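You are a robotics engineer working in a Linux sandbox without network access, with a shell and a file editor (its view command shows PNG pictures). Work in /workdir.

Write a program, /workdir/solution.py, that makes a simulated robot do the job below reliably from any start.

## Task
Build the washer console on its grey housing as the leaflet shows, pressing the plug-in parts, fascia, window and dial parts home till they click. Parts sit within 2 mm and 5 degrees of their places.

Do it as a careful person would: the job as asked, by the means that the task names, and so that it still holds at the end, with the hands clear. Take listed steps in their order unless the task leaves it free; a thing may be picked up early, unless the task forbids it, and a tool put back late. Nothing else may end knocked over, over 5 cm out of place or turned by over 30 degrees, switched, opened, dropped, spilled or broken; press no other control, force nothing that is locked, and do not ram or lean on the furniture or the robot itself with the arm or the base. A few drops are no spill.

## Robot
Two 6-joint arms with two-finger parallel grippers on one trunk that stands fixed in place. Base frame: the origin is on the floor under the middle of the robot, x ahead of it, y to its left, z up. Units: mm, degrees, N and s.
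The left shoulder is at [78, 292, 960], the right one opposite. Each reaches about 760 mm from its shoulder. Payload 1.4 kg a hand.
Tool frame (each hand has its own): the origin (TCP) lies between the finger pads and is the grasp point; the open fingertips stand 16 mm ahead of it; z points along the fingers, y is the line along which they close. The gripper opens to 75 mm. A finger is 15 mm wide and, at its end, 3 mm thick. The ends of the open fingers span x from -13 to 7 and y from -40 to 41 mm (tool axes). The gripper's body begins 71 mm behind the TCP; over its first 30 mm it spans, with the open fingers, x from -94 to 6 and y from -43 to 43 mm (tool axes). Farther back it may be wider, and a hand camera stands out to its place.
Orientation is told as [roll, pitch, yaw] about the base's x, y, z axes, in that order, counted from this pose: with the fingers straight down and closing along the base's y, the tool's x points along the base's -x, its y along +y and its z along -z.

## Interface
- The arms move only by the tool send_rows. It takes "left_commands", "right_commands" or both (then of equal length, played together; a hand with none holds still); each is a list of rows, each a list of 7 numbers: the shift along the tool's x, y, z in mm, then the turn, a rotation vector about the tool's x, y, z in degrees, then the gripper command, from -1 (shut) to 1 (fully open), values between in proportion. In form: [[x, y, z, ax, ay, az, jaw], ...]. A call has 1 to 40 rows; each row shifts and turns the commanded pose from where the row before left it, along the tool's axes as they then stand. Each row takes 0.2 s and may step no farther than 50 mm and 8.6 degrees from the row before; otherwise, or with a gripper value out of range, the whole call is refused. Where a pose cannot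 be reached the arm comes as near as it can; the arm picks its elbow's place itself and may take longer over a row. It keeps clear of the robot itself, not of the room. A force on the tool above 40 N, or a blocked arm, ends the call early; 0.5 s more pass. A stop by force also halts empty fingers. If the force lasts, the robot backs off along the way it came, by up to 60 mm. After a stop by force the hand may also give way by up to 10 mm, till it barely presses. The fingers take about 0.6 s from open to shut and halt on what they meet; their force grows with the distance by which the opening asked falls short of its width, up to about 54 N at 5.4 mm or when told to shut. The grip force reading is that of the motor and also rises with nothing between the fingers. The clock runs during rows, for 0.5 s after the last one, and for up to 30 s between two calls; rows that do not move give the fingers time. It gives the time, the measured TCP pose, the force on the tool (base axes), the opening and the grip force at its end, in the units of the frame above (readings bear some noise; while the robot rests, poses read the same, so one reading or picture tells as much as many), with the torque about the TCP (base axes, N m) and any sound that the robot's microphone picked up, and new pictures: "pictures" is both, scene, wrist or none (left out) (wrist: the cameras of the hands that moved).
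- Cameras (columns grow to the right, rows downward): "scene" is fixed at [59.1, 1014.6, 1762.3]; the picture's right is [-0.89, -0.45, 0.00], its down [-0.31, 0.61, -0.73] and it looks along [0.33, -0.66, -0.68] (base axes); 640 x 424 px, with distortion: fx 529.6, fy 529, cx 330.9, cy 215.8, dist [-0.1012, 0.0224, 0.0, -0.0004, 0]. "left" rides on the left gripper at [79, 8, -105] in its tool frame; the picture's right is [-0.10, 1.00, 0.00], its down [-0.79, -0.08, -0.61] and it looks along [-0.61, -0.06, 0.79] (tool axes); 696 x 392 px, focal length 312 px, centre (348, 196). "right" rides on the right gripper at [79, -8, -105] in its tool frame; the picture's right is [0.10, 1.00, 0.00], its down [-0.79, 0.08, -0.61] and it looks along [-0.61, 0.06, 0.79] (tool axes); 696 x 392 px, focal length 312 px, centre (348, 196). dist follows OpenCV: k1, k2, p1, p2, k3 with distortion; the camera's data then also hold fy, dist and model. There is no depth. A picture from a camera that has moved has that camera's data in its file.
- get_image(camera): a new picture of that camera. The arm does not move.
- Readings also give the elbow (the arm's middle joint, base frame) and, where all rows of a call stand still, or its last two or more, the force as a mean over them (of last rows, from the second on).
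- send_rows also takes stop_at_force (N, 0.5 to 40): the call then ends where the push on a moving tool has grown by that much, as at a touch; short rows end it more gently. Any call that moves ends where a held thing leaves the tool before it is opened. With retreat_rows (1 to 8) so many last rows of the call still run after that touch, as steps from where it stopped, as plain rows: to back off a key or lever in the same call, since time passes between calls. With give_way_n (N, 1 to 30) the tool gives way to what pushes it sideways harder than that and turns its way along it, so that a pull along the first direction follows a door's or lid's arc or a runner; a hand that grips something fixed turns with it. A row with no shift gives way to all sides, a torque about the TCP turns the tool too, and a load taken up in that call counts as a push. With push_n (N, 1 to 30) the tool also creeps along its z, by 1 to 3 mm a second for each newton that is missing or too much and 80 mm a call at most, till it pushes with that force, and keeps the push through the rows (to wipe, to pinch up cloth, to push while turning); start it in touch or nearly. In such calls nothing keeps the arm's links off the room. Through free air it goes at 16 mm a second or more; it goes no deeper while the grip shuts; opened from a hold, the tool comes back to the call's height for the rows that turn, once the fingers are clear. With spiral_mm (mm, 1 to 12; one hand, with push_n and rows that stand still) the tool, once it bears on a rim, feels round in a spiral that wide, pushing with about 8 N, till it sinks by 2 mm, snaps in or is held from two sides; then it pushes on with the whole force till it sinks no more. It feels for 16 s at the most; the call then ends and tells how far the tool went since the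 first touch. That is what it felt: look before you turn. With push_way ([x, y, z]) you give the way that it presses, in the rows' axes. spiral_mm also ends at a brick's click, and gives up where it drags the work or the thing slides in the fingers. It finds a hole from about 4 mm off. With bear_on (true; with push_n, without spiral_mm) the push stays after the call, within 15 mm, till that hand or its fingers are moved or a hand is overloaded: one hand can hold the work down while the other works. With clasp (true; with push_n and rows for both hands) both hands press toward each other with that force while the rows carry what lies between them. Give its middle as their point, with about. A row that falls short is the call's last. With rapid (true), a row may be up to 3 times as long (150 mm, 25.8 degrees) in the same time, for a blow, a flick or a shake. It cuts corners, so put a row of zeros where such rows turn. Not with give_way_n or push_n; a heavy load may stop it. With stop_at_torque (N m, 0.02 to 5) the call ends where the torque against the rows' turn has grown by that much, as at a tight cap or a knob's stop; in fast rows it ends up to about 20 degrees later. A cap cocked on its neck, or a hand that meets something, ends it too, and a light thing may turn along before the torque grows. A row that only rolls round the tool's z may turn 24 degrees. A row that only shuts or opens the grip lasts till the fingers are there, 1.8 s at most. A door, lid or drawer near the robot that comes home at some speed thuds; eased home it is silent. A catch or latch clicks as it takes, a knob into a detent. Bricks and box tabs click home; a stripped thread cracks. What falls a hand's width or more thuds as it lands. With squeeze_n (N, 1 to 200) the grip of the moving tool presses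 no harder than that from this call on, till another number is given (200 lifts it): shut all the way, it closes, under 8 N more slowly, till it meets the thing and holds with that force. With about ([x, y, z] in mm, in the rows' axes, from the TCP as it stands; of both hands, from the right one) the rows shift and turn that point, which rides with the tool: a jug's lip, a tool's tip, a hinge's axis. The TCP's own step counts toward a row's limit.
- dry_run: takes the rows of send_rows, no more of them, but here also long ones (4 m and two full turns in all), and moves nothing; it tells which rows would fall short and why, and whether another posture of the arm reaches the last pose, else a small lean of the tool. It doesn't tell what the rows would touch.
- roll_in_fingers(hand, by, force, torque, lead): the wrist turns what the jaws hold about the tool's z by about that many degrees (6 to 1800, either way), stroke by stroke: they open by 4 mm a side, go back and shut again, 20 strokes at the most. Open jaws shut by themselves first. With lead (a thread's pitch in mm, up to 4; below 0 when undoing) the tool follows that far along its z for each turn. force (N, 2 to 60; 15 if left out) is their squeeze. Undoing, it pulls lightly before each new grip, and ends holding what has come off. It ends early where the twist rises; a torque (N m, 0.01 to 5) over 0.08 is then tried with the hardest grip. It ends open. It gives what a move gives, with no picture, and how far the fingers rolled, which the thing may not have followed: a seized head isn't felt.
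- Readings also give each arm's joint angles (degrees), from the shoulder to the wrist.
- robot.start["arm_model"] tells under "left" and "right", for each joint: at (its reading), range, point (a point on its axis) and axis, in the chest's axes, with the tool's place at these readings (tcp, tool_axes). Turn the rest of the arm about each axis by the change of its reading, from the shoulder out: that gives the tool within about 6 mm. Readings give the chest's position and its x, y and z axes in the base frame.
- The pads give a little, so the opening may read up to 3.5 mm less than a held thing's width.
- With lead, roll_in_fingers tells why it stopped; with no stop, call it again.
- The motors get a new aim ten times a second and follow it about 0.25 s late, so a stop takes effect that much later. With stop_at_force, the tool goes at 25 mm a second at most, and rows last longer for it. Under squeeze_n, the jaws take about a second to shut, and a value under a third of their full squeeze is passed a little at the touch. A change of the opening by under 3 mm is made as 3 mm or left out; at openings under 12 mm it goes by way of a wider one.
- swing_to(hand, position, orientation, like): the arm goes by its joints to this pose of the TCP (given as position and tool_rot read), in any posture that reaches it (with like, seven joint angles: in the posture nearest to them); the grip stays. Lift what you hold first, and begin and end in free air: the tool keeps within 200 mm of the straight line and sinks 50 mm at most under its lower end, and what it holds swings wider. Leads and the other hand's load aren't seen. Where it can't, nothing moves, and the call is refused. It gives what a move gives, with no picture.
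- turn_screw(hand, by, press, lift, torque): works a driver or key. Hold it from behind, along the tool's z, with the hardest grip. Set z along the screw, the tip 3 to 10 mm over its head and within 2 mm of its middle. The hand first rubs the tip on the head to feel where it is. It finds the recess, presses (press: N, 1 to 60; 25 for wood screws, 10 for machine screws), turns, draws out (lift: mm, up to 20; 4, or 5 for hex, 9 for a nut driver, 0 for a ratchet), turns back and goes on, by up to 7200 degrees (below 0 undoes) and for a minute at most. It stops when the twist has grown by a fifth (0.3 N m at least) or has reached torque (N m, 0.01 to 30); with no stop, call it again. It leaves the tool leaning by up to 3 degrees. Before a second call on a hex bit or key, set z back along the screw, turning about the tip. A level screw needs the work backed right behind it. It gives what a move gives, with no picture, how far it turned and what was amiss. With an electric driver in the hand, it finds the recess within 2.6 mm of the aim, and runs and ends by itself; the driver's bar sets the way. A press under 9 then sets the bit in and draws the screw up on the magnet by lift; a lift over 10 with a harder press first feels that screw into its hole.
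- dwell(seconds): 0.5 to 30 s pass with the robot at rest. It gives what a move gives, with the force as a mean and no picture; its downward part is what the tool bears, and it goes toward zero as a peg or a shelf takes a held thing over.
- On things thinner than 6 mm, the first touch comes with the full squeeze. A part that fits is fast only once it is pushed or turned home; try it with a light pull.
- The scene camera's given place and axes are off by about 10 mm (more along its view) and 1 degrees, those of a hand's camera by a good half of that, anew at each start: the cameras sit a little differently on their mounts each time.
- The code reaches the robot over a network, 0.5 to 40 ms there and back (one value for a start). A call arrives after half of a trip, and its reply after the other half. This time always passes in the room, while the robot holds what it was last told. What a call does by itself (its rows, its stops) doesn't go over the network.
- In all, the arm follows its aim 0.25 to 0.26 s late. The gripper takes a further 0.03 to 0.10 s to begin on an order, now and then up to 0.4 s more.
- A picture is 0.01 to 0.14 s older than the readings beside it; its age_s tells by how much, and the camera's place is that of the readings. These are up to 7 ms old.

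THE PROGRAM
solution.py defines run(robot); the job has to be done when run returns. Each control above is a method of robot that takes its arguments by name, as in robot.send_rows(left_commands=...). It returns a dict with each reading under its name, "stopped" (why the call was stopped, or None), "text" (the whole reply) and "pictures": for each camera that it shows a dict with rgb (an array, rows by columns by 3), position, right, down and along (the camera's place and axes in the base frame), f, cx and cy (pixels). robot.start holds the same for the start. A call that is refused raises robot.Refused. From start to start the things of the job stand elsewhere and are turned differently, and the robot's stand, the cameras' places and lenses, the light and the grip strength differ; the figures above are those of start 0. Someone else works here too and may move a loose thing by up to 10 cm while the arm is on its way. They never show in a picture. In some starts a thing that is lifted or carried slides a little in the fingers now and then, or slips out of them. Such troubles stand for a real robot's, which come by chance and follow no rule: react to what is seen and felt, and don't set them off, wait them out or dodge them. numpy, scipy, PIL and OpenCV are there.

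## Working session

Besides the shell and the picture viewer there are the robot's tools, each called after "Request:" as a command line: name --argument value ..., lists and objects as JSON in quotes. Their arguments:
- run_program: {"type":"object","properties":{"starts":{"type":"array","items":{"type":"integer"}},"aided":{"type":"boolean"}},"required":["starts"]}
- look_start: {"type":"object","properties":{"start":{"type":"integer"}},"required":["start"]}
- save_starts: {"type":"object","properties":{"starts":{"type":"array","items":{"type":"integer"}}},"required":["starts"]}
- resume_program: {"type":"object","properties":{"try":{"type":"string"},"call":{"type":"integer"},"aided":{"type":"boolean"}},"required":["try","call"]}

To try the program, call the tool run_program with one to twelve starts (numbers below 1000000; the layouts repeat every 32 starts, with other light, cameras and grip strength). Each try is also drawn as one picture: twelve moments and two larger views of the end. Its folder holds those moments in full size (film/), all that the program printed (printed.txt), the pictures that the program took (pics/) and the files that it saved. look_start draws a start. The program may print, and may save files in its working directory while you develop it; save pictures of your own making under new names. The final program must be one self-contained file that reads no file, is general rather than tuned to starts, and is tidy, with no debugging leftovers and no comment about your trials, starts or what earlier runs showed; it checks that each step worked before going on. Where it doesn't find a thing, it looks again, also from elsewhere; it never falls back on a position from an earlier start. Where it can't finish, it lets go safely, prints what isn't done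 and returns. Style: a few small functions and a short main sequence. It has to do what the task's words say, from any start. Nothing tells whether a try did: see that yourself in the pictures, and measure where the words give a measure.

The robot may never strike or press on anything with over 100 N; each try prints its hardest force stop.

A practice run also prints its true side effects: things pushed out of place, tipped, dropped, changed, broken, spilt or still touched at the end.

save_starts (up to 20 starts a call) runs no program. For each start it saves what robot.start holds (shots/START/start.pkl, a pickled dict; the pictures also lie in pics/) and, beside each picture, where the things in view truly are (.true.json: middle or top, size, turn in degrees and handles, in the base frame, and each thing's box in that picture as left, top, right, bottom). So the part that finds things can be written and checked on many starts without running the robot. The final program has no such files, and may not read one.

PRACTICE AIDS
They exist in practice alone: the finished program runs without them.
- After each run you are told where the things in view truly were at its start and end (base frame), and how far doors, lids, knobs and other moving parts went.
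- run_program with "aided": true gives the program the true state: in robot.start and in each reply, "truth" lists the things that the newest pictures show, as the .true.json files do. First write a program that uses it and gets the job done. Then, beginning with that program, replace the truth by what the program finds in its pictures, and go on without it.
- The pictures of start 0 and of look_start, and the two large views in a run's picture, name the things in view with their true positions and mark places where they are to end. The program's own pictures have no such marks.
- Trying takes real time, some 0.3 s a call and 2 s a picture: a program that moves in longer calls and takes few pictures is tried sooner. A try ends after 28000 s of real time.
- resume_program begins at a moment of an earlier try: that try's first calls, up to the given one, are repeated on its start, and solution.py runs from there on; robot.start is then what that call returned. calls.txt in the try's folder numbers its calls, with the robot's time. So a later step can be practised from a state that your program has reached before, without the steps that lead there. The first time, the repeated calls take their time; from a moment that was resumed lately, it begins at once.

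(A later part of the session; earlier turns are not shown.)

```bash
cd /workdir; cat src/e_arm.py src/f_plan.py
```

```text
# ---------------------------------------------------------------- the arms

LOW, HIGH = np.array([-148, -88, 2, -88, 2, -118]), np.array([173, 118, 175, 88, 178, 118])
DOWN = np.diag([-1.0, 1, -1, 1])
WRIST_TO_TCP = np.array([44, 0, 166.3])
PLAY = 0.11  # degrees, in the first joint
STIFFNESS = np.array([80, 80, 80, 10, 10, 10])  # N m per radian
SAG = np.array([1.46, 2.8, 2.3, 10])  # degrees per metre of lever
SHAKE = np.array([0.6, 1, -1, 1.2, 1.2, 1.2])


def links(sign, q):
    """The frames of shoulder, elbow, wrist, hand and tool. `sign` is 1 for the left arm, -1 for the right."""
    q = np.moveaxis(q, -1, 0)
    shoulder = shift(60, 300 * sign, 960) @ turn(2, -sign * q[0]) @ shift(20) @ turn(1, q[1])
    elbow = shoulder @ shift(z=264) @ turn(1, q[2] - 90)
    wrist = elbow @ shift(245, 0, 60) @ turn(1, q[3] - 90)
    hand = wrist @ shift(z=-74) @ turn(0, sign * (q[4] - 90)) @ turn(2, sign * q[5])
    return np.array([shoulder, elbow, wrist, hand, hand @ DOWN @ shift(*WRIST_TO_TCP)])


def joints(sign, poses):
    """The joint angles for tool poses; nan where they are too far."""
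    R = poses[..., :3, :3]
    x, y, z = np.moveaxis(poses[..., :3, 3] - R @ WRIST_TO_TCP - [60, 300 * sign, 960], -1, 0)
    way = np.arctan2(y, x)
    c, s, M = np.cos(way)[..., None], np.sin(way)[..., None], R * [-1, 1, -1]
    ahead, across = c * M[..., 0, :] + s * M[..., 1, :], c * M[..., 1, :] - s * M[..., 0, :]
    pitch = np.arctan2(ahead[..., 2], M[..., 2, 2])
    out, up = np.hypot(x, y) - 20 + 74 * np.sin(pitch), z + 74 * np.cos(pitch)
    far, forearm = np.hypot(out, up), np.hypot(245, 60)
    with np.errstate(invalid="ignore"):
        inner = np.arccos((264 ** 2 + forearm ** 2 - far ** 2) / (2 * 264 * forearm))
        shoulder = np.arctan2(out, up) - np.arccos((264 ** 2 + far ** 2 - forearm ** 2) / (2 * 264 * far))
    elbow = np.pi - inner + np.arctan2(60, 245)
    return np.degrees(np.stack([-sign * way, shoulder, elbow, pitch - shoulder - elbow + np.pi,
                                np.pi / 2 - sign * np.arcsin(across[..., 2].clip(-1, 1)),
                                sign * np.arctan2(across[..., 0], across[..., 1])], -1))


def usual_mount(sign):
    """The camera's pose in the tool's frame."""
    right, down = np.array([-0.0975 * sign, 0.9952, 0.001]), np.array([-0.7872, -0.077 * sign, -0.6118])
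    T = shift(79, 8 * sign, -105)
    T[:3, :3] = Rotation.from_matrix(np.c_[right, down, np.cross(right, down)]).as_matrix()
    return T


def between(a, b, step, degrees):
    """Poses on the straight way from a to b, no farther apart than `step` and `degrees`."""
    way = untwist(inv(a) @ b)
    count = int(np.ceil(max(length(way[:3]) / step, length(way[3:]) / degrees, 1e-9)))
    return [a @ twist(way * (i + 1) / count) for i in range(count)]


class Arm:
    """One arm. Its methods take and give true poses: `flaws` turns them into the poses that the robot reads.

    The flaws are the six joints' offsets, more sag in the wrist, and the shift and pitch of the arm's foot.
    `drift` is what the pictures add to them near the place where the hand works.
    """

    def __init__(self, robot, side):
        self.robot, self.side, self.sign = robot, side, 1 if side == "left" else -1
        self.flaws, self.play, self.q, self.mount = np.zeros(11), 0.0, None, usual_mount(self.sign)
        self.held, self.in_hand, self.clicks, self.drift = None, None, 0, np.eye(4)
        self.read(robot.start)
        self.aim, self.jaw = self.told, 1.0

    def read(self, reply):
        self.reply, self.width = reply, reply[self.side + "_grip_width"]
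        self.force = np.array(reply[self.side + "_contact_force"])
        self.told = shift(*reply[self.side + "_position"])
        self.told[:3, :3] = Rotation.from_euler("xyz", reply[self.side + "_tool_rot"], degrees=True).as_matrix()
        self.told = self.told @ DOWN
        before, self.q = self.q, joints(self.sign, self.told)
        if before is not None:
            self.play = np.clip(self.play + before[0] - self.q[0], -PLAY, PLAY)
        if self.held:
            self.held.pose = self.tool() @ self.in_hand

    def bend(self, q):
        """By how much the true joint angles differ from their readings."""
        frames = links(self.sign, q)[:, :3]
        axes = [frames[0, :, 1]] * 3 + [self.sign * frames[2, :, 0]]
        lever = np.sum(np.cross(UP, frames[3:, :, 3].mean(0) - frames[:4, :, 3]) * axes, 1) / 1000
        return self.flaws[:6] + np.r_[0, -0.3 * np.eye(4)[1] + (SAG + self.flaws[6] * np.eye(4)[2]) * lever, 0]

    def stand(self):
        """How the whole arm is displaced. The readings hide most of what the wrist's offsets do to the TCP."""
        pitch, roll, spin = self.flaws[3:6]
        hidden = [1.7 + 4.25 * pitch, self.sign * (0.5 - 1.1 * roll + 0.55 * spin), 0.4 - 0.55 * pitch]
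        foot = shift(60, 300 * self.sign, 960)
        return foot @ shift(*(hidden + self.flaws[7:10])) @ turn(1, self.flaws[10] - 0.9) @ inv(foot)

    def tool_at(self, q, play):
        return self.stand() @ links(self.sign, q + self.bend(q) + [play, 0, 0, 0, 0, 0])[-1]

    def tool(self):
        return self.drift @ self.tool_at(self.q, self.play)

    def as_told(self, pose):
        q = joints(self.sign, inv(self.drift @ self.stand()) @ pose)
        if np.isnan(q).any():
            raise Trouble("a pose is out of reach")
        return links(self.sign, q - self.bend(q - self.bend(q)))[-1]

    def rows(self, aims, step=40, degrees=8):
        out, last = [], self.aim
        for aim in aims:
            for pose in between(last, aim, step, degrees):
                out.append([*map(float, untwist(inv(last) @ pose)), self.jaw])
                last = pose
        return out

    def send(self, aims, step=40, degrees=8, **options):
        """Moves through poses as the robot reads them."""
        rows = self.rows(aims, step, degrees)
        for first in range(0, len(rows), 40):
            self.read(self.robot.send_rows(**{self.side + "_commands": rows[first:first + 40]}, **options))
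            self.clicks += any(sound in str(self.reply.get("heard")) for sound in ("click", "snap"))
            if self.reply["stopped"] or "out of reach" in self.reply["text"]:
                self.aim = self.told
                raise Trouble(self.reply["stopped"] or "a pose is out of reach")
        self.aim = aims[-1]

    def can_follow(self, poses):
        aims = [self.aim] + [self.as_told(pose) for pose in poses[(len(poses) - 1) % (len(poses) // 40 + 1)::len(poses) // 40 + 1]]
        rows = [[*map(float, untwist(inv(a) @ b)), self.jaw] for a, b in itertools.pairwise(aims)]
        return "short" not in self.robot.dry_run(**{self.side + "_commands": rows})["text"]

    def move(self, poses, step=40, **options):
        self.send([self.as_told(pose) for pose in poses], step, **options)

    def grip(self, width, **options):
        self.jaw = float(np.clip(width / 37.5 - 1, -1, 1))
        self.send([self.aim] * 2, **options)

    def shake(self, poses, sizes):
        """Moves through the poses with a small shake, which frees the joints from their friction."""
        angles = joints(self.sign, np.array([self.as_told(pose) for pose in poses]))
        shaken = [links(self.sign, q + SHAKE * size * (-1) ** i)[-1] for i, (q, size) in enumerate(zip(angles, sizes))]
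        self.send(shaken, step=30)
        self.play = 0.0
        self.read(self.reply)

    def ease(self, pose, size=0.8, last=0.1):
        """Goes straight to a pose near by, with a fading shake."""
        way = between(self.tool(), pose, 2, 1) + [pose] * 6
        self.shake(way, [*np.linspace(size, last, len(way) - 1), 0])

    def settle(self, pose, within=0.8, size=0.9, tries=3):
        """Comes to rest at a pose in free air, and learns how far from its aim the arm rests there."""
        for _ in range(tries):
            self.ease(pose, size)
            self.aim = self.aim @ twist(0.7 * untwist(inv(self.aim) @ self.told))
            if length((self.tool() - pose)[:3, 3] * [1, 1, 0.6]) < within:
                break

    def pressing(self, pose, point, force):
        """What to ask for, so that the soft arm at `pose` presses down on `point` with `force`.

        Where a plumb push would bend the arm too far, the push slants a little away from the shoulder.
        """
        q, local = joints(self.sign, self.as_told(pose)), apply(inv(pose), point)
        at = np.array([apply(links(self.sign, q + d)[-1], local) for d in np.eye(7, 6) * 0.1])
        lever, outward = (at[:6] - at[6]) / np.radians(100), turn(2, -self.sign * q[0])[:3, 0]
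        for slant in np.linspace(0, 0.3, 7):
            aim = links(self.sign, q + np.degrees(force * lever @ (slant * outward - UP) / STIFFNESS))[-1]
            if length((aim - pose)[:3, 3]) < 95:
                break
        return aim

    def press(self, pose, point, forces=(8, 14, 19, 24, 28, 31)):
        """Presses harder and harder till something clicks, and lets up. Gives whether it clicked."""
        clicks = self.clicks
        with contextlib.suppress(Trouble):
            for force in forces:
                if self.clicks == clicks:
                    self.send([self.pressing(pose, point, force)], step=7)
            self.move([pose], step=20)
        return self.clicks > clicks

    def look(self):
        view = View(self.robot.get_image(camera=self.side)["pictures"][self.side])
        view.arm, view.q, view.play, view.width = self, self.q, self.play, self.width
        self.place(view)
        return view

    def place(self, view):
        """Works out where the camera was for one of its views."""
        view.pose = self.drift @ self.tool_at(view.q, view.play) @ self.mount
        view.riders = [Body(finger_solids(view.width) + PALM[:1], inv(self.mount))]

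    def hand(self):
        return Body(finger_solids(self.width) + PALM, self.tool())

    def balls(self, pose):
        """Centres and radii of balls that cover the arm and its load, with the tool at `pose`."""
        shoulder, elbow, wrist, hand, _ = links(self.sign, joints(self.sign, pose))[:, :3, 3]
        centres = np.vstack([np.linspace(shoulder, elbow, 4), np.linspace(elbow, wrist, 6), [hand],
                             apply(pose, [(-44, 0, -85), (-20, 0, -30), (0, 0, 5), (83, 0, -120), (30, 0, -135)])])
        radii = [55] * 4 + [50] * 6 + [50, 75, 35 + self.width / 3, 14 + self.width / 2, 30, 35]
        load = apply(pose @ self.in_hand, skin(self.held.solids[:1], 60)) if self.held else np.zeros((0, 3))
        return np.vstack([centres, load]), np.r_[radii, np.full(len(load), 25)]

    def gap(self, pose, other, other_pose=None):
        """How far the arm, with its tool at `pose`, stays from the other one."""
        (mine, r), (theirs, s) = self.balls(pose), other.balls(other.tool() if other_pose is None else other_pose)
        return np.min(length(mine[:, None] - theirs) - r[:, None] - s)


# ---------------------------------------------------------------- room to move, and plans

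ROBOT = Body([box(0, 0, 320, 860, 700, 812), box(0, 0, 130, 400, 700, 1300),
              disc(60, 300, 110, 700, 1000), disc(60, -300, 110, 700, 1000)], np.eye(4))
CORNER, CELLS = np.array([-200, -1000]), np.array([1300, 2000])


def widened(cells, by):
    return cv2.dilate(cells, cv2.getStructuringElement(cv2.MORPH_ELLIPSE, (2 * by + 1, 2 * by + 1)))


def cell_of(points):
    return tuple(np.moveaxis(np.clip((points[..., :2] - CORNER + 0.5).astype(int), 0, CELLS - 1), -1, 0))


def heights(body):
    """The cells under a body, and its height over each."""
    if not np.array_equal(getattr(body, "measured_at", None), body.pose):
        x, y = cell_of(body.corners())
        cells = slice(max(x.min() - 1, 0), x.max() + 2), slice(max(y.min() - 1, 0), y.max() + 2)
        grid = np.stack(np.meshgrid(*[np.arange(n)[s] for n, s in zip(CELLS, cells)], indexing="ij"), -1) + CORNER
        eye = np.r_[grid.mean((0, 1)), 9e4]
        rays = unit(np.c_[grid.reshape(-1, 2), np.full(grid.size // 2, TABLE)] - eye)
        body.measured_at = body.pose.copy()
        body.heights = cells, (eye[2] + cast([body], eye, rays)[0] * rays[:, 2]).reshape(grid.shape[:2])
    return body.heights


class Relief:
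    """How high the things stand over each square millimetre of the table."""

    def __init__(self, bodies):
        self.top = np.full(CELLS, TABLE, np.float32)
        for cells, height in map(heights, [ROBOT, *bodies]):
            self.top[cells] = np.maximum(self.top[cells], height)
        self.widened = functools.cache(lambda by: widened(self.top, by))

    def room(self, poses, points, by):
        """For each pose, how far its points stay above all that stands within `by` of them."""
        out = [np.zeros(0)]
        for some in np.split(poses, range(500, len(poses), 500)):
            at = points.astype(np.float32) @ some[:, :3, :3].transpose(0, 2, 1).astype(np.float32) + some[:, None, :3, 3]
            out.append((at[..., 2] - self.widened(by)[cell_of(at)]).min(1))
        return np.concatenate(out)


def leeway(arm, poses):
    """How many degrees the joints keep from their ends and the elbow from being straight."""
    q = joints(arm.sign, inv(arm.stand()) @ poses) - arm.flaws[:6]
    return np.nan_to_num(np.minimum(q - np.maximum(LOW, [-999, -999, 20, -999, -999, -999]), HIGH - q).min(-1), nan=-99)


def lean(poses):
    return np.degrees(np.arccos(np.clip(-poses[..., 2, 2], -1, 1)))


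def awkwardness(arm, relief, poses, openings):
    """A cost for working at each tool pose: inf where the arm can't reach it or the hand would touch something."""
    cost = np.full(len(poses), np.inf)
    fair = np.flatnonzero((lean(poses) < 63) & (np.abs(poses[:, 2, 1]) < 0.45))
    spare = np.minimum(leeway(arm, poses[fair]), leeway(arm, raised(poses[fair], 50)))
    for opening in np.unique(openings):
        chosen = (spare > 3) & (openings[fair] == opening)
        some, (close, sparse) = fair[chosen], hand_points(opening)
        tips, rest = relief.room(poses[some], close, 1), relief.room(poses[some], sparse, 9)
        cramped = 0.3 * (relief.room(poses[some], close, 3) < 0.5) + 0.3 * np.exp(-tips / 1.5) + np.exp(-rest.clip(0) / 6)
        cost[some] = np.where((tips > 0.4) & (rest > 3.5), cramped + 0.5 * np.exp(-spare[chosen] / 8), np.inf)
    return cost


@functools.cache
def grasps(kind):
    """The ways to hold a kind of part: the tool's poses in the part's frame, the widths, and a cost for each."""
    found, part = [], Body(kind.solids, np.eye(4))
    for (x, y, z, width, way, depth), spin in itertools.product(kind.grips, (90, -90)[:1 + (kind.turns == 1)]):
        points = np.vstack(hand_points(width + 2))
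        for tilt in range(-180, 180, 5):
            pose = shift(x, y, z) @ turn(2, way + spin) @ turn(1, -tilt) @ DOWN @ shift(-1, 0, depth - 16)
            if part.distance(apply(pose, points)).min() > 0.5:
                found.append((pose, width, 0.3 / depth + 0.002 * width))
    return [np.array(column) for column in zip(*found)]


Move = collections.namedtuple("Move", "arm grasp width pick put final")


def ways_to_hold(arms, relief, kind, pose, slack):
    """For each arm and grasp: its cost with the part at `pose`, and the part's pose in its best turn about z."""
    holds, widths, _ = grasps(kind)
    upright = abs(pose[2, 2]) > 0.98
    count = kind.turns if upright else min(kind.turns, 2)
    turned = np.array([pose @ turn(2, 360 * i / count) for i in range(count)])
    tools, openings = (turned[:, None] @ holds).reshape(-1, 4, 4), np.tile(np.minimum(widths + slack, 75), count)
    cost = np.hstack([(awkwardness(arm, relief, tools, openings) + (lean(tools) / 90) ** 2).reshape(count, -1) for arm in arms])
    return cost.min(0), turned[cost.argmin(0)]


def free_spots(world, relief, radius):
    """Bare places on the table, spread over the reach of both arms."""
    room = ndimage.distance_transform_edt(((relief.top <= TABLE) & world.bare)[::4, ::4]) * 4
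    spots = []
    for x, y in itertools.product((260, 380, 500), (-450, -300, -150, 0, 150, 300, 450)):
        near = np.array([(x + dx, y + dy) for dx in range(-60, 61, 12) for dy in range(-72, 73, 12)])
        free = room[tuple(i // 4 for i in cell_of(near))]
        if free.max() > radius + 14:
            spots.append(near[np.argmax(np.minimum(free, radius + 45) - 0.1 * length(near - (x, y)))])
    return spots


def rough_move(world, part, relief):
    """A move that only brings a part to a better spot, held across its middle in any way that the hand can."""
    body = apply(part.pose, part.solids[0].corners)
    middle = np.r_[body.mean(0)[:2], max(body[:, 2].mean(), body[:, 2].max() - 16)]
    tries = np.array(list(itertools.product(range(0, 360, 15), (-15, 0, 15), range(-30, 61, 5), (0, 3, 6))))
    tools = np.array([shift(*middle) @ turn(2, heading(part.pose[:3, 0]) + yaw) @ turn(0, roll) @ turn(1, -leaning)
                      @ DOWN @ shift(-1, 0, depth - 16) for yaw, roll, leaning, depth in tries])
    widths = np.ptp(tools[:, :3, 1] @ body.T, axis=1).round()
    skew = (widths - widths.min()) / 15 + np.abs(tries[:, 1]) / 20 - tries[:, 3] / 12 + np.where(widths < 69, 0, np.inf)
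    cost = np.array([awkwardness(arm, relief, tools, np.minimum(widths + 9, 75)) + skew for arm in world.arms])
    spots = free_spots(world, relief, part.kind.radius)
    for side, number in zip(*np.unravel_index(np.argsort(cost, axis=None)[:40], cost.shape)):
        arm, grasp, opening = world.arms[side], inv(part.pose) @ tools[number], min(widths[number] + 9, 75)
        if np.isfinite(cost[side, number]) and part.distance(apply(tools[number], hand_points(opening)[0])).min() > 0.5:
            level = shift(*-middle[:2], TABLE - part.corners()[:, 2].min()) @ part.pose
            puts = np.array([shift(*spot) @ turn(2, yaw) @ level for spot in spots for yaw in range(0, 360, 30)])
            worth = awkwardness(arm, relief, puts @ grasp, np.full(len(puts), opening))
            worth += np.abs(length(puts[:, :2, 3] - [60, 300 * arm.sign]) - 380) / 150
            if np.isfinite(worth.min(initial=np.inf)):
                return Move(arm, grasp, widths[number], part.pose, puts[worth.argmin()], False)
    raise Trouble(f"no way to take the {part.name}")


def next_move(world, part, goal):
    """The first move on the best way to `goal`: straight there, or to a bare spot where the part is taken anew."""
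    kind, arms = part.kind, world.arms
    relief = Relief([thing for thing in world.things if thing is not part])
    holds, widths, grasp_cost = grasps(kind)
    first, picks = ways_to_hold(arms, relief, kind, part.pose, 9)
    to_go, puts = ways_to_hold(arms, relief, kind, raised(goal, kind.loose), 4)
    to_go, final = 2 * to_go + np.tile(grasp_cost, 2), np.ones(len(first), bool)
    if (first + to_go).min() > 1.5:
        stops = [shift(*spot, TABLE) @ turn(2, yaw) @ rest for spot in free_spots(world, relief, kind.radius)
                 for rest in kind.rests
                 for yaw in range(0, 360 // kind.turns if abs(rest[2, 2]) > 0.98 else 360, 30)]
        cost, poses = (np.array(a) for a in zip(*[ways_to_hold(arms, relief, kind, stop, 9) for stop in stops]))
        detour = np.array([length(stop[:3, 3] - part.middle()) + length((stop - goal)[:3, 3]) for stop in stops]) / 3000
        for _ in range(4):
            through = cost + ((cost + to_go).min(1) + 1 + detour)[:, None] + np.tile(grasp_cost, 2)
            better = np.flatnonzero(through.min(0) < to_go)
            to_go[better], final[better] = through.min(0)[better], False
            puts[better] = poses[through.argmin(0)[better], better]
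    best = np.argmin(first + to_go)
    if not np.isfinite(first[best] + to_go[best]):
        return rough_move(world, part, relief)
    side, number = divmod(best, len(holds))
    return Move(arms[side], holds[number], widths[number], picks[best], puts[best], final[best])


def hand_pose(position, yaw=0, leaning=0):
    return shift(*position) @ turn(2, yaw) @ turn(1, -leaning) @ DOWN


def ready_pose(arm, way, out=330, z=900):
    """The hand over the table, `out` from the arm's foot along the heading `way`."""
    return shift(60, 300 * arm.sign) @ turn(2, way) @ hand_pose((out, 0, z))


def route(arm, relief, stations):
    """Poses through the stations, by the joints' shortest way, lifted over what stands there."""
    path, angles = [], joints(arm.sign, np.array(stations))
    if np.isnan(angles).any():
        return None
    for a, b in itertools.pairwise(angles):
        path += [links(arm.sign, q)[-1] for q in np.linspace(a, b, int(np.abs(b - a).max() / 2.5) + 2)]
    path, points = np.array(path), np.vstack([hand_points(round(arm.width))[0][::5], hand_points(round(arm.width))[1]])
    if arm.held:
        points = np.vstack([points, apply(arm.in_hand, skin(arm.held.solids, 15))])
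    lift = ndimage.maximum_filter1d((20 - relief.room(path, points, 18)).clip(0), 5)
    path[:, 2, 3] += lift
    kept = [*path[:-1:3], path[-1]]
    return [*kept, stations[-1]] if lift.max() < 170 and leeway(arm, path).min() > -4 else None


def travel(world, arm, pose):
    """Takes the hand to a pose, over the things and clear of the other arm."""
    if length((arm.tool() - pose)[:3, 3]) > 80:
        arm.drift = np.eye(4)
    other, here = world.other(arm), arm.tool()
    relief = Relief([thing for thing in world.things if thing is not arm.held])
    ways = [-arm.sign * joints(arm.sign, end)[0] for end in (here, pose)]
    for by_way_of in ([], [ready_pose(arm, np.mean(ways), 380)], [ready_pose(arm, way, 380) for way in ways]):
        path = route(arm, relief, [here, *by_way_of, pose])
        if path and min(arm.gap(step, other) for step in path) < min(15, arm.gap(here, other) - 1):
            if length((other.tool() - park_pose(other))[:3, 3]) < 30 or np.array_equal(pose, park_pose(arm)):
                continue
            travel(world, other, park_pose(other))
        if path and arm.can_follow(path):
            arm.move(path)
            return
    raise Trouble(f"no clear way for the {arm.side} arm")


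def park_pose(arm):
    return ready_pose(arm, 50 * arm.sign, 280, 920)


def watch_pose(world, arm, holder, place):
    """A pose from which `arm` sees well, from the side, how the other arm's load meets its place."""
    part, mount = holder.held, arm.mount
    work = place @ inv(holder.in_hand)
    marks = apply(raised(place, part.kind.entry), part.kind.foot)
    point, sight = marks.mean(0), unit(marks.mean(0) - (work @ holder.mount)[:3, 3])
    around = [world.things, Body(finger_solids(holder.width) + PALM, raised(work, part.kind.entry))]
    bodies = [thing for thing in around[0] if thing is not part] + [around[1], Body(part.solids, raised(place, part.kind.entry))]
    eyes = point + np.array([(out * np.cos(a), out * np.sin(a), up) for a in np.radians(range(0, 360, 15))
                             for out in (120, 150, 190, 240, 300, 380) for up in (115, 150, 200)])
    merit = length(np.cross(unit(point - eyes), sight)) * length(unit(point - eyes)[:, :2]) ** 0.5 / length(point - eyes)
    poses = np.array([shift(*eye) @ turn(2, heading(point - eye)) for eye in eyes])[:, None] @ np.array(
        [hand_pose((0, 0, 0), yaw, leaning) @ shift(*-mount[:3, 3]) for yaw in range(-36, 37, 12) for leaning in range(0, 51, 10)])
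    local = np.einsum("...ji,...j->...i", (poses @ mount)[..., :3, :3], point - eyes[:, None])
    across, down = np.abs(local[..., 0] / local[..., 2]), local[..., 1] / local[..., 2]
    fair = (across < 0.8) & (down > -0.42) & (down < np.clip(across - 0.35, -0.15, 0.3)) & (leeway(arm, poses) > 6)
    relief, best = Relief([thing for thing in world.things if thing is not part]), (0, None)
    for number in np.argsort(-merit):
        if merit[number] > best[0] and fair[number].any():
            to = marks - eyes[number]
            seen = merit[number] * np.mean(cast(bodies, eyes[number], unit(to))[0] > length(to) - 2 * part.kind.foot_size)
            some = poses[number, fair[number]][np.argsort(across[number, fair[number]])] if seen > best[0] else poses[0, :0]
            for pose in some[relief.room(some, np.vstack(hand_points(round(arm.width))), 20) > 25]:
                if min(arm.gap(pose, holder, raised(work, up)) for up in (0, 50)) > 25:
                    best = seen, pose
                    break
    return best[1]
```

```bash
cd /workdir; cat src/g_see.py src/h_calib.py src/i_find.py src/k_work.py
```

```text
# ---------------------------------------------------------------- keeping track of the things

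HAND_DOUBT = np.array([1.5, 1.5, 1.5, 0.3, 0.3, 0.3])
GRIP_DOUBT = np.array([1.2, 0.4, 0.8, 1, 3, 1])


class World:
    """The arms, the things, and where the table has been seen bare."""

    def __init__(self, robot):
        self.arms = [Arm(robot, side) for side in ("left", "right")]
        self.things, self.bare = [], np.zeros(CELLS, bool)

    def other(self, arm):
        return self.arms[arm is self.arms[0]]

    def named(self, name):
        return [thing for thing in self.things if thing.name == name]

    def group(self, thing):
        """A thing and all that is built onto it."""
        return [thing] + [each for part in self.things if part.host is thing for each in self.group(part)]

    def freedom(self, thing):
        """How a thing may differ from what is known of it."""
        for arm in self.arms:
            if arm.held is thing:
                return Free([thing], GRIP_DOUBT, arm.tool())
        seated = np.r_[0.3, 0.3, 0.4, np.full(3, 10 / thing.kind.radius)]
        return Free(self.group(thing), seated if thing.host else lying_doubt(thing), shift(*thing.middle()))


def lying_doubt(thing):
    swing = 60 / thing.kind.radius
    return np.array([2, 2, 2, 3, 3, swing] if thing.name == "board" else [2, 2, 0.1, swing / 10, swing / 10, swing])


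def in_sight(view, thing, far=600):
    points = apply(thing.pose, skin(thing.solids[:1], 40))
    return np.any(view.shows(view.project(points)) & (length(points - view.pose[:3, 3]) < far))


def outlines_in(view, things, hands=()):
    seen = [thing for thing in things if in_sight(view, thing)]
    bodies = seen + list(hands)
    outlines = [Outline(view, body, [other for other in bodies if other is not body]) for body in bodies]
    return [outline for outline in outlines if len(outline.local) > 3]


def observe(world, arms, reaches=((6, 4), (3, 2, 2))):
    """Takes a picture with each arm, and fits the hands and the things in sight. Gives the outlines."""
    views, hands = [arm.look() for arm in arms], [Body(finger_solids(arm.width), arm.tool()) for arm in arms]
    things = [thing for thing in world.things if thing.name not in ("leaflet", "bin")]
    frees = [Free([view, hand] + [arm.held] * bool(arm.held), HAND_DOUBT, hand.pose)
             for arm, view, hand in zip(arms, views, hands)]
    frees += [world.freedom(thing) for thing in things if any(in_sight(view, thing) for view in views)]
    for some in reaches:
        outlines = [outline for view, own in zip(views, hands)
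                    for outline in outlines_in(view, things, [hand for hand in hands if hand is not own])]
        fit(outlines, frees, some)
    for arm, hand in zip(arms, hands):
        arm.drift = hand.pose @ inv(arm.tool_at(arm.q, arm.play))
        if arm.held:
            arm.in_hand = inv(hand.pose) @ arm.held.pose
    return outlines


def support(outlines, thing):
    """How well the pictures bear out that the thing is where it is thought to be, from 0 to 1."""
    own = [outline for outline in outlines if outline.body is thing]
    return sum(outline.support() * len(outline.local) for outline in own) / (4 + sum(len(o.local) for o in own))


# ---------------------------------------------------------------- calibration

FLAW_DOUBT = np.array([0.3, 0.35, 0.3, 2.3, 1.1, 1.6, 0.5, 0.8, 0.8, 0.8, 0.35])


def find_mount(arm, views):
    """Finds the camera's place on the hand from where the fingers show in its views."""
    tool, nominal = shift(z=3000) @ DOWN, usual_mount(arm.sign)
    fingers = [Body(finger_solids(view.width), tool) for view in views]
    for view in views:
        view.pose = tool @ nominal
    free, best = Free(views, np.array([6, 6, 6, 0.4, 0.4, 0.4]), tool @ shift(*nominal[:3, 3])), (0, None)
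    for back in range(-15, 16, 5):
        free.nudge(np.r_[back * nominal[:3, 2], 0, 0, 0] - free.value)
        pixels, share = best_shift([Outline(views[0], fingers[0], riders=False)], 40, 2)
        best = max(best, (share, tuple(free.value[:3] - nominal[:3, :2] @ pixels * (95 - back) / views[0].focal[0])))
    free.nudge(np.r_[best[1], 0, 0, 0] - free.value)
    for reaches in ((10, 8, 6), (4, 3, 2, 2)):
        fit([Outline(view, body, riders=False) for view, body in zip(views, fingers)], [free], reaches)
    arm.mount = inv(tool) @ views[0].pose
    for view in views:
        arm.place(view)


class Flaws:
    """Lets the flaws of an arm's joints change in a fit, and its views with them."""

    def __init__(self, arm, views):
        self.arm, self.views = arm, [view for view in views if view.arm is arm]
        self.sigma, self.value = FLAW_DOUBT, arm.flaws.copy()

    def tools(self, step):
        kept = self.arm.flaws.copy()
        self.arm.flaws += step
        poses = [self.arm.tool_at(view.q, view.play) for view in self.views]
        self.arm.flaws = kept
        return poses

    def nudge(self, step):
        for view, before, after in zip(self.views, self.tools(0), self.tools(step)):
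            view.pose = after @ inv(before) @ view.pose
        self.value = self.value + step
        self.arm.flaws += step

    def motions(self):
        now, *nudged = (self.tools(step) for step in np.eye(12, 11, -1) * 0.01)
        return {view: np.array([untwist(tools[i] @ inv(now[i])) for tools in nudged]).T * 100
                for i, view in enumerate(self.views)}


def blobs(view):
    """The things that stand alone on the table: their pixels, and their hues and sizes."""
    odd = (unlike(cv2.GaussianBlur(view.hues, (0, 0), 1), BLUE_TOP) > 0.3).astype(np.uint8)
    _, labels, boxes, middles = cv2.connectedComponentsWithStats(cv2.morphologyEx(odd, cv2.MORPH_OPEN, np.ones((3, 3))))
    far = length(view.on_level(middles, TABLE) - view.pose[:3, 3])
    size = np.sqrt(boxes[:, 4]) * far / view.focal[0]
    alone = np.flatnonzero(view.shows(boxes[:, :2], 1) & view.shows(boxes[:, :2] + boxes[:, 2:4], 0) & (size > 11) & (far < 650))
    return middles[alone], np.array([[*view.hues[labels == i].mean(0)[:2], np.log(size[i])] for i in alone]).reshape(-1, 3)


def align(arms, views):
    """Finds the joints' flaws roughly, so that like blobs of different views come to lie at the same places."""
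    pixels, looks = zip(*map(blobs, views))
    source, looks = np.repeat(np.arange(len(views)), [len(some) for some in pixels]), np.vstack(looks)
    a, b = np.nonzero(source[:, None] < source)
    alike = np.exp(-0.5 * length((looks[a] - looks[b]) / ([0.1, 0.06, 0.2] + np.abs(looks[a]) * [0.2, 0.2, 0])) ** 2)
    frees = [Flaws(arm, views) for arm in arms]
    for spread in np.geomspace(60, 4, 16):
        points = np.vstack([view.on_level(some, TABLE + 10) for view, some in zip(views, pixels)])
        slope = np.vstack([view.rays(some) / view.rays(some)[:, 2:] for view, some in zip(views, pixels)])
        J = np.zeros((len(points), 3, 22))
        for free, columns in zip(frees, (slice(0, 11), slice(11, 22))):
            for view, M in free.motions().items():
                own = source == views.index(view)
                J[own, :, columns] = M[:3] + np.cross(np.radians(M[3:].T), points[own, None]).transpose(0, 2, 1)
        J -= slope[:, :, None] * J[:, 2:]
        miss, rate = points[a] - points[b], J[a] - J[b]
        weight = alike * np.exp(-0.5 * (length(miss) / spread) ** 2) / (3 * spread ** 2)
        prior = np.tile(FLAW_DOUBT, 2) ** -2.0
        H = np.einsum("n,nij,nik->jk", weight, rate, rate) + np.diag(prior)
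        g = np.einsum("n,nij,ni->j", weight, rate, miss) + prior * np.concatenate([free.value for free in frees])
        for free, step in zip(frees, np.split(np.linalg.solve(H, -g), 2)):
            free.nudge(step)


# ---------------------------------------------------------------- finding things

class Scan:
    """A view made ready for searching: how far each pixel sees, and how odd it looks for what is known to be there."""

    def __init__(self, view, known, hands=()):
        self.view, self.eye, self.known = view, view.pose[:3, 3], []
        self.pixels = np.stack(np.meshgrid(*map(np.arange, view.size)), -1)
        self.rays = view.rays(self.pixels.reshape(-1, 2)).reshape(*self.pixels.shape[:2], 3)
        self.depth = cast([], self.eye, self.rays.reshape(-1, 3))[0].reshape(self.rays.shape[:2]).astype(np.float32)
        self.odd = unlike(view.hues, BLUE_TOP).astype(np.float32)
        for body in [*view.carried(), *hands, *known]:
            self.add(body)

    def frame(self, body, margin=0):
        """The pixels around a body, as slices."""
        at = self.view.project(body.corners())
        low, high = (np.clip(end, 0, self.view.size).astype(int) for end in (at.min(0) - margin, at.max(0) + margin + 2))
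        return slice(low[1], high[1]), slice(low[0], high[0])

    def add(self, body):
        """Takes a body as known. Nothing is looked for on the hands or on things that aren't modelled closely."""
        part = self.frame(body, 8)
        self.known.append(body)
        rays, depth, odd = self.rays[part], self.depth[part], self.odd[part]
        if odd.size:
            far, colour, which = (a.reshape(*odd.shape, -1) for a in cast([body], self.eye, rays.reshape(-1, 3)))
            on = ((which[..., 0] == 0) & (far[..., 0] < depth)).astype(np.uint8)
            if isinstance(body, Thing) and not body.kind.rough:
                depth[on > 0] = far[on > 0, 0]
                odd[on > 0] = ndimage.minimum_filter(unlike(self.view.hues[part], colour), 3)[on > 0] * 0.8
                odd[widened(on, 2) > on] *= 0.4
            else:
                depth[widened(on, 7) > 0] = 0

    def gain(self, points, colour=None):
        """How odd the points look, less how unlike a colour; and which of them the view shows."""
        at, to = self.view.project(points), points - self.eye
        shown = self.view.shows(at, 0) & (to @ self.view.pose[:3, 2] > 30) & (length(to) < sample(self.depth, at) + 4)
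        return (sample(self.odd, at) - (0 if colour is None else unlike(sample(self.view.hues, at), colour))) * shown, shown

    def worth(self, point):
        """How much the view counts for a place."""
        to = point - self.eye
        return np.abs(to[..., 2]) / length(to) * np.minimum(300 / length(to), 1) ** 2

    def match(self, thing, shifts):
        """For each shift of a thing: the gain over its outline, in square mm, and the area shown."""
        at, far = self.view.project(thing.corners()), length(thing.middle() - self.eye)
        stride = max(np.sqrt(np.prod(np.ptp(at, axis=0)) / 300), 0.8)
        grid = np.mgrid[tuple(slice(low, high, stride) for low, high in zip(at.min(0), at.max(0)))].reshape(2, -1).T
        rays = self.view.rays(grid)
        depth, colour, which = cast([thing] + (self.known if thing.solids[0].clear else []), self.eye, rays)
        if not (which == 0).any():
            return np.zeros((2, len(shifts)))
        area = (stride * far / self.view.focal[0]) ** 2 * (rays @ self.view.pose[:3, 2]) ** 3
        on = which == 0
        return np.array(self.gain(self.eye + rays[on] * depth[on, None] + shifts[:, None], colour[on])) @ area[on]


def fused(scans, points, colour=None):
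    """The mean gain at the points over all scans that show them, and how well they are shown."""
    total, weight = np.zeros((2,) + points.shape[:-1], np.float32)
    for scan in scans:
        gain, shown = scan.gain(points, colour)
        total += gain * scan.worth(points)
        weight += shown * scan.worth(points)
    return total / (weight + 0.05), weight


def candidates(scans, kind, points, usable, count):
    """Where on a grid of 2 mm the pictures show the colour and the size of a kind: places and headings."""
    total, (long, wide) = np.zeros(usable.shape, np.float32), np.ptp(Body(kind.solids, np.eye(4)).corners()[:, :2], axis=0)
    total[usable] = fused(scans, points[usable], kind.colour * (1 if kind.large else SIDE_LIGHT ** 0.5))[0]
    total, long, wide = (total, long, wide) if kind.large else (total.clip(0), wide, wide)
    span = np.arange(-int(kind.radius / 2) - 5, int(kind.radius / 2) + 6) * 2
    offsets, yaws, fits = np.dstack(np.meshgrid(span, span, indexing="ij")), np.arange(0, 180, 3 if kind.large else 180), []
    for yaw in yaws:
        outside = (np.abs(offsets @ turn(2, yaw)[:2, :2]) - np.array([long, wide]) / 2).max(-1)
        fits.append(cv2.filter2D(total, -1, (outside < 0) - (np.abs(outside - 5) < 5) * (0.7 if kind.large else 0.3), borderType=cv2.BORDER_CONSTANT))
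    best = np.max(fits, axis=0)
    peaks = np.argwhere((best == ndimage.maximum_filter(best, 9)) & (best > 0.15 * best.max()) & (best > 1))
    peaks = sorted(map(tuple, peaks), key=lambda peak: -best[peak])[:2 if kind.large else count]
    return [(peak, yaws[np.argmax([fitted[peak] for fitted in fits])]) for peak in peaks]


def merit(scans, thing, shifts):
    """For each shift of a thing, its mean gain and its mean area in the scans."""
    weight = np.array([scan.worth(thing.middle()) for scan in scans])
    return np.tensordot(weight / weight.sum(), [scan.match(thing, shifts) for scan in scans], 1)


def refined(scans, thing, doubt, known):
    """Fits a thing to the edges in the scans. Gives how well it then explains them, from 0 to 1."""
    near = [body for body in known if length(body.middle() - thing.middle()) < body.kind.radius + 80]
    free = Free([thing], doubt, shift(*thing.middle()))
    for reaches in ((5, 4, 3), (3, 2, 2)):
        outlines = [Outline(scan.view, thing, near) for scan in scans]
        fit(outlines, [free], reaches)
    gain, area = merit(scans, thing, np.zeros((1, 3)))[:, 0]
    thing.dbg = gain / (area + 20), support(outlines, thing)
    return max(gain / (area + 20), 0) ** 0.5 * (0.5 if thing.kind.rough else support(outlines, thing))


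def best_pose(scans, name, place, heading_seen, known):
    """The best fit of a kind of thing near a place: its score and the thing."""
    kind, tried = KINDS[name], []
    around = place + UP * min(kind.height, 12) + np.array([(x, y, 0) for x in (-0.6, 0, 0.6) for y in (-0.6, 0, 0.6)]) * kind.radius
    seen = [scan.gain(around[None], kind.colour)[1].mean() * scan.worth(place) for scan in scans]
    scans = [scans[i] for i in np.argsort(seen)[::-1][:4] if seen[i] > 0.2 * max(seen)]
    shifts = np.array([(x, y, 0) for x in range(-3, 4) for y in range(-3, 4)]) * np.clip(kind.radius / 8, 1.7, 3)
    for rest in kind.rests if scans else ():
        yaws = np.arange(0, 360 / (kind.turns if abs(rest[2, 2]) > 0.98 else 1), 180 if kind.large else 20)
        things = [Thing(name, shift(*place) @ turn(2, heading_seen + yaw) @ rest) for yaw in yaws]
        gains = np.array([merit(scans, thing, shifts)[0] for thing in things])
        for number in np.argsort(-gains.max(1))[:3]:
            things[number].pose = shift(*shifts[gains[number].argmax()]) @ things[number].pose
            tried.append((gains[number].max(), 1 if rest is kind.rests[0] else 0.85, things[number]))
    fits = [(likely * refined(scans, thing, lying_doubt(thing), known), thing)
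            for gain, likely, thing in tried if gain > max(0, 0.7 * max(each[0] for each in tried))]
    return max(fits, key=lambda pair: pair[0], default=(0, None))


def search_once(world, scans, names, area):
    """Adds to the world those of some like-sized things that it finds in an area. Gives the names left."""
    grid = np.dstack(np.meshgrid(*[np.arange(a, b, 2.0) for a, b in zip(*area)], indexing="ij"))
    large, fits, found, left = KINDS[names[0]].large, [], [], list(names)
    under = Relief([thing for thing in world.things if not (large or thing.kind.rough)])
    floor = np.dstack([grid, ndimage.median_filter(under.top[cell_of(grid)], 5)])
    usable = world.table[cell_of(grid)] & (large or fused(scans, floor + 5 * UP)[0] > 0.2)
    for name in sorted(set(names)):
        kind = KINDS[name]
        new = [best_pose(scans, name, floor[cell] + lift * UP, yaw, world.things) for lift in kind.lifts
               for cell, yaw in candidates(scans, kind, floor + (lift + kind.level) * UP, usable, names.count(name) + 3)]
        print(name,*[f'{f[0]:.2f} {np.array(f[1].dbg)} {f[1].middle().round()[:2]} |' for f in new if f[1]]) if VERBOSE else 0
        fits += new
    for score, thing in sorted(fits, key=lambda pair: -pair[0]):
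        if score > 0.24 and thing.name in left and not any(overlap(thing, other) for other in found):
            found.append(thing)
            left.remove(thing.name)
            thing.score = score
    world.things += found
    for scan, thing in itertools.product(scans, found):
        scan.add(thing)
    return left


def search(world, scans, names, area):
    """Looks for the large things one by one, then for the small ones as long as any turn up. Gives the names left."""
    large = sorted((name for name in names if KINDS[name].large), key=lambda name: -KINDS[name].bulk)
    missing = [name for name in large if search_once(world, scans, [name], area)]
    small, before = [name for name in names if name not in large], []
    while small and small != before:
        before, small = small, search_once(world, scans, small, area)
    return missing + small


def overlap(a, b):
    return min(a.distance(b.middle()[None])[0], b.distance(a.middle()[None])[0]) < 2


def map_table(world, scans):
    """Notes where the table top is, and where it is bare."""
    grid = np.dstack([*np.meshgrid(*[np.arange(0, n, 4) + c for n, c in zip(CELLS, CORNER)], indexing="ij"), np.full(CELLS // 4, TABLE)])
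    odd, weight = fused(scans, grid)
    bare = cv2.morphologyEx(((odd < 0.4) & (weight > 0.05)).astype(np.uint8), cv2.MORPH_OPEN, np.ones((5, 5)))
    _, labels, sizes, _ = cv2.connectedComponentsWithStats(bare)
    wide = np.argwhere(np.isin(labels, 1 + np.flatnonzero(sizes[1:, 4] > 0.1 * sizes[1:, 4].max())))
    table = cv2.fillConvexPoly(np.zeros_like(bare), cv2.boxPoints(cv2.minAreaRect(wide[:, ::-1].astype(np.int32))).astype(np.int32), 1)
    world.table, world.bare = (np.kron(cells, np.ones((4, 4))) > 0 for cells in (cv2.erode(table, np.ones((5, 5))), bare & table))


def adjust(world, views):
    """Fits the joints' flaws and the things to all the views at once."""
    things = [thing for thing in world.things if not thing.kind.rough]
    for reaches in ((6, 5, 4), (4, 3, 3), (3, 2, 2)):
        frees = [Flaws(arm, views) for arm in world.arms] + [Free([thing], lying_doubt(thing) * [8, 8, 1, 1, 1, 8], shift(*thing.middle())) for thing in things]
        frees += [Free([view], np.array([0.4, 0.4, 0.4, 0.1, 0.1, 0.1]), view.pose) for view in views]
        fit([outline for view in views for outline in outlines_in(view, things)], frees, reaches)
        for view in views:
            view.arm.place(view)


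# ---------------------------------------------------------------- handling the parts

SQUEEZE = 30


def take(world, part, move):
    """Grips a part and lifts it."""
    arm, part.pose = move.arm, move.pick
    arm.grip(move.width + 9)
    travel(world, arm, raised(part.pose @ move.grasp, 30))
    observe(world, [arm])
    arm.settle(raised(part.pose @ move.grasp, 14), within=1.5)
    observe(world, [arm])
    arm.settle(part.pose @ move.grasp, size=0.8)
    arm.grip(0, squeeze_n=SQUEEZE)
    if not 0.6 * move.width < arm.width < move.width + 3:
        raise Trouble(f"the {part.name} is not in the fingers")
    arm.held, arm.in_hand = part, inv(arm.tool()) @ part.pose
    arm.in_hand[1, 3] -= (arm.in_hand @ move.grasp)[1, 3]
    arm.move([raised(arm.tool(), 35)], step=12)
    observe(world, [arm])


def carry(world, arm, pose):
    travel(world, arm, pose @ inv(arm.in_hand))


def let_go(world, arm, gap):
    """Opens the fingers by `gap` and lifts them clear."""
    arm.held = None
    arm.grip(arm.width + gap)
    arm.ease(raised(arm.tool(), 10), 0.4)
    arm.move([raised(arm.tool(), 22)], step=12)


def set_down(world, arm, pose):
    """Stands the held part on the table."""
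    carry(world, arm, raised(pose, 25))
    observe(world, [arm])
    arm.settle(raised(pose, 8) @ inv(arm.in_hand), within=1.5)
    observe(world, [arm])
    arm.ease(raised(pose, -1.5) @ inv(arm.in_hand), 0.6)
    part = arm.held
    part.pose = raised(part.pose, TABLE - part.corners()[:, 2].min())
    let_go(world, arm, 9)
    observe(world, [arm])
```

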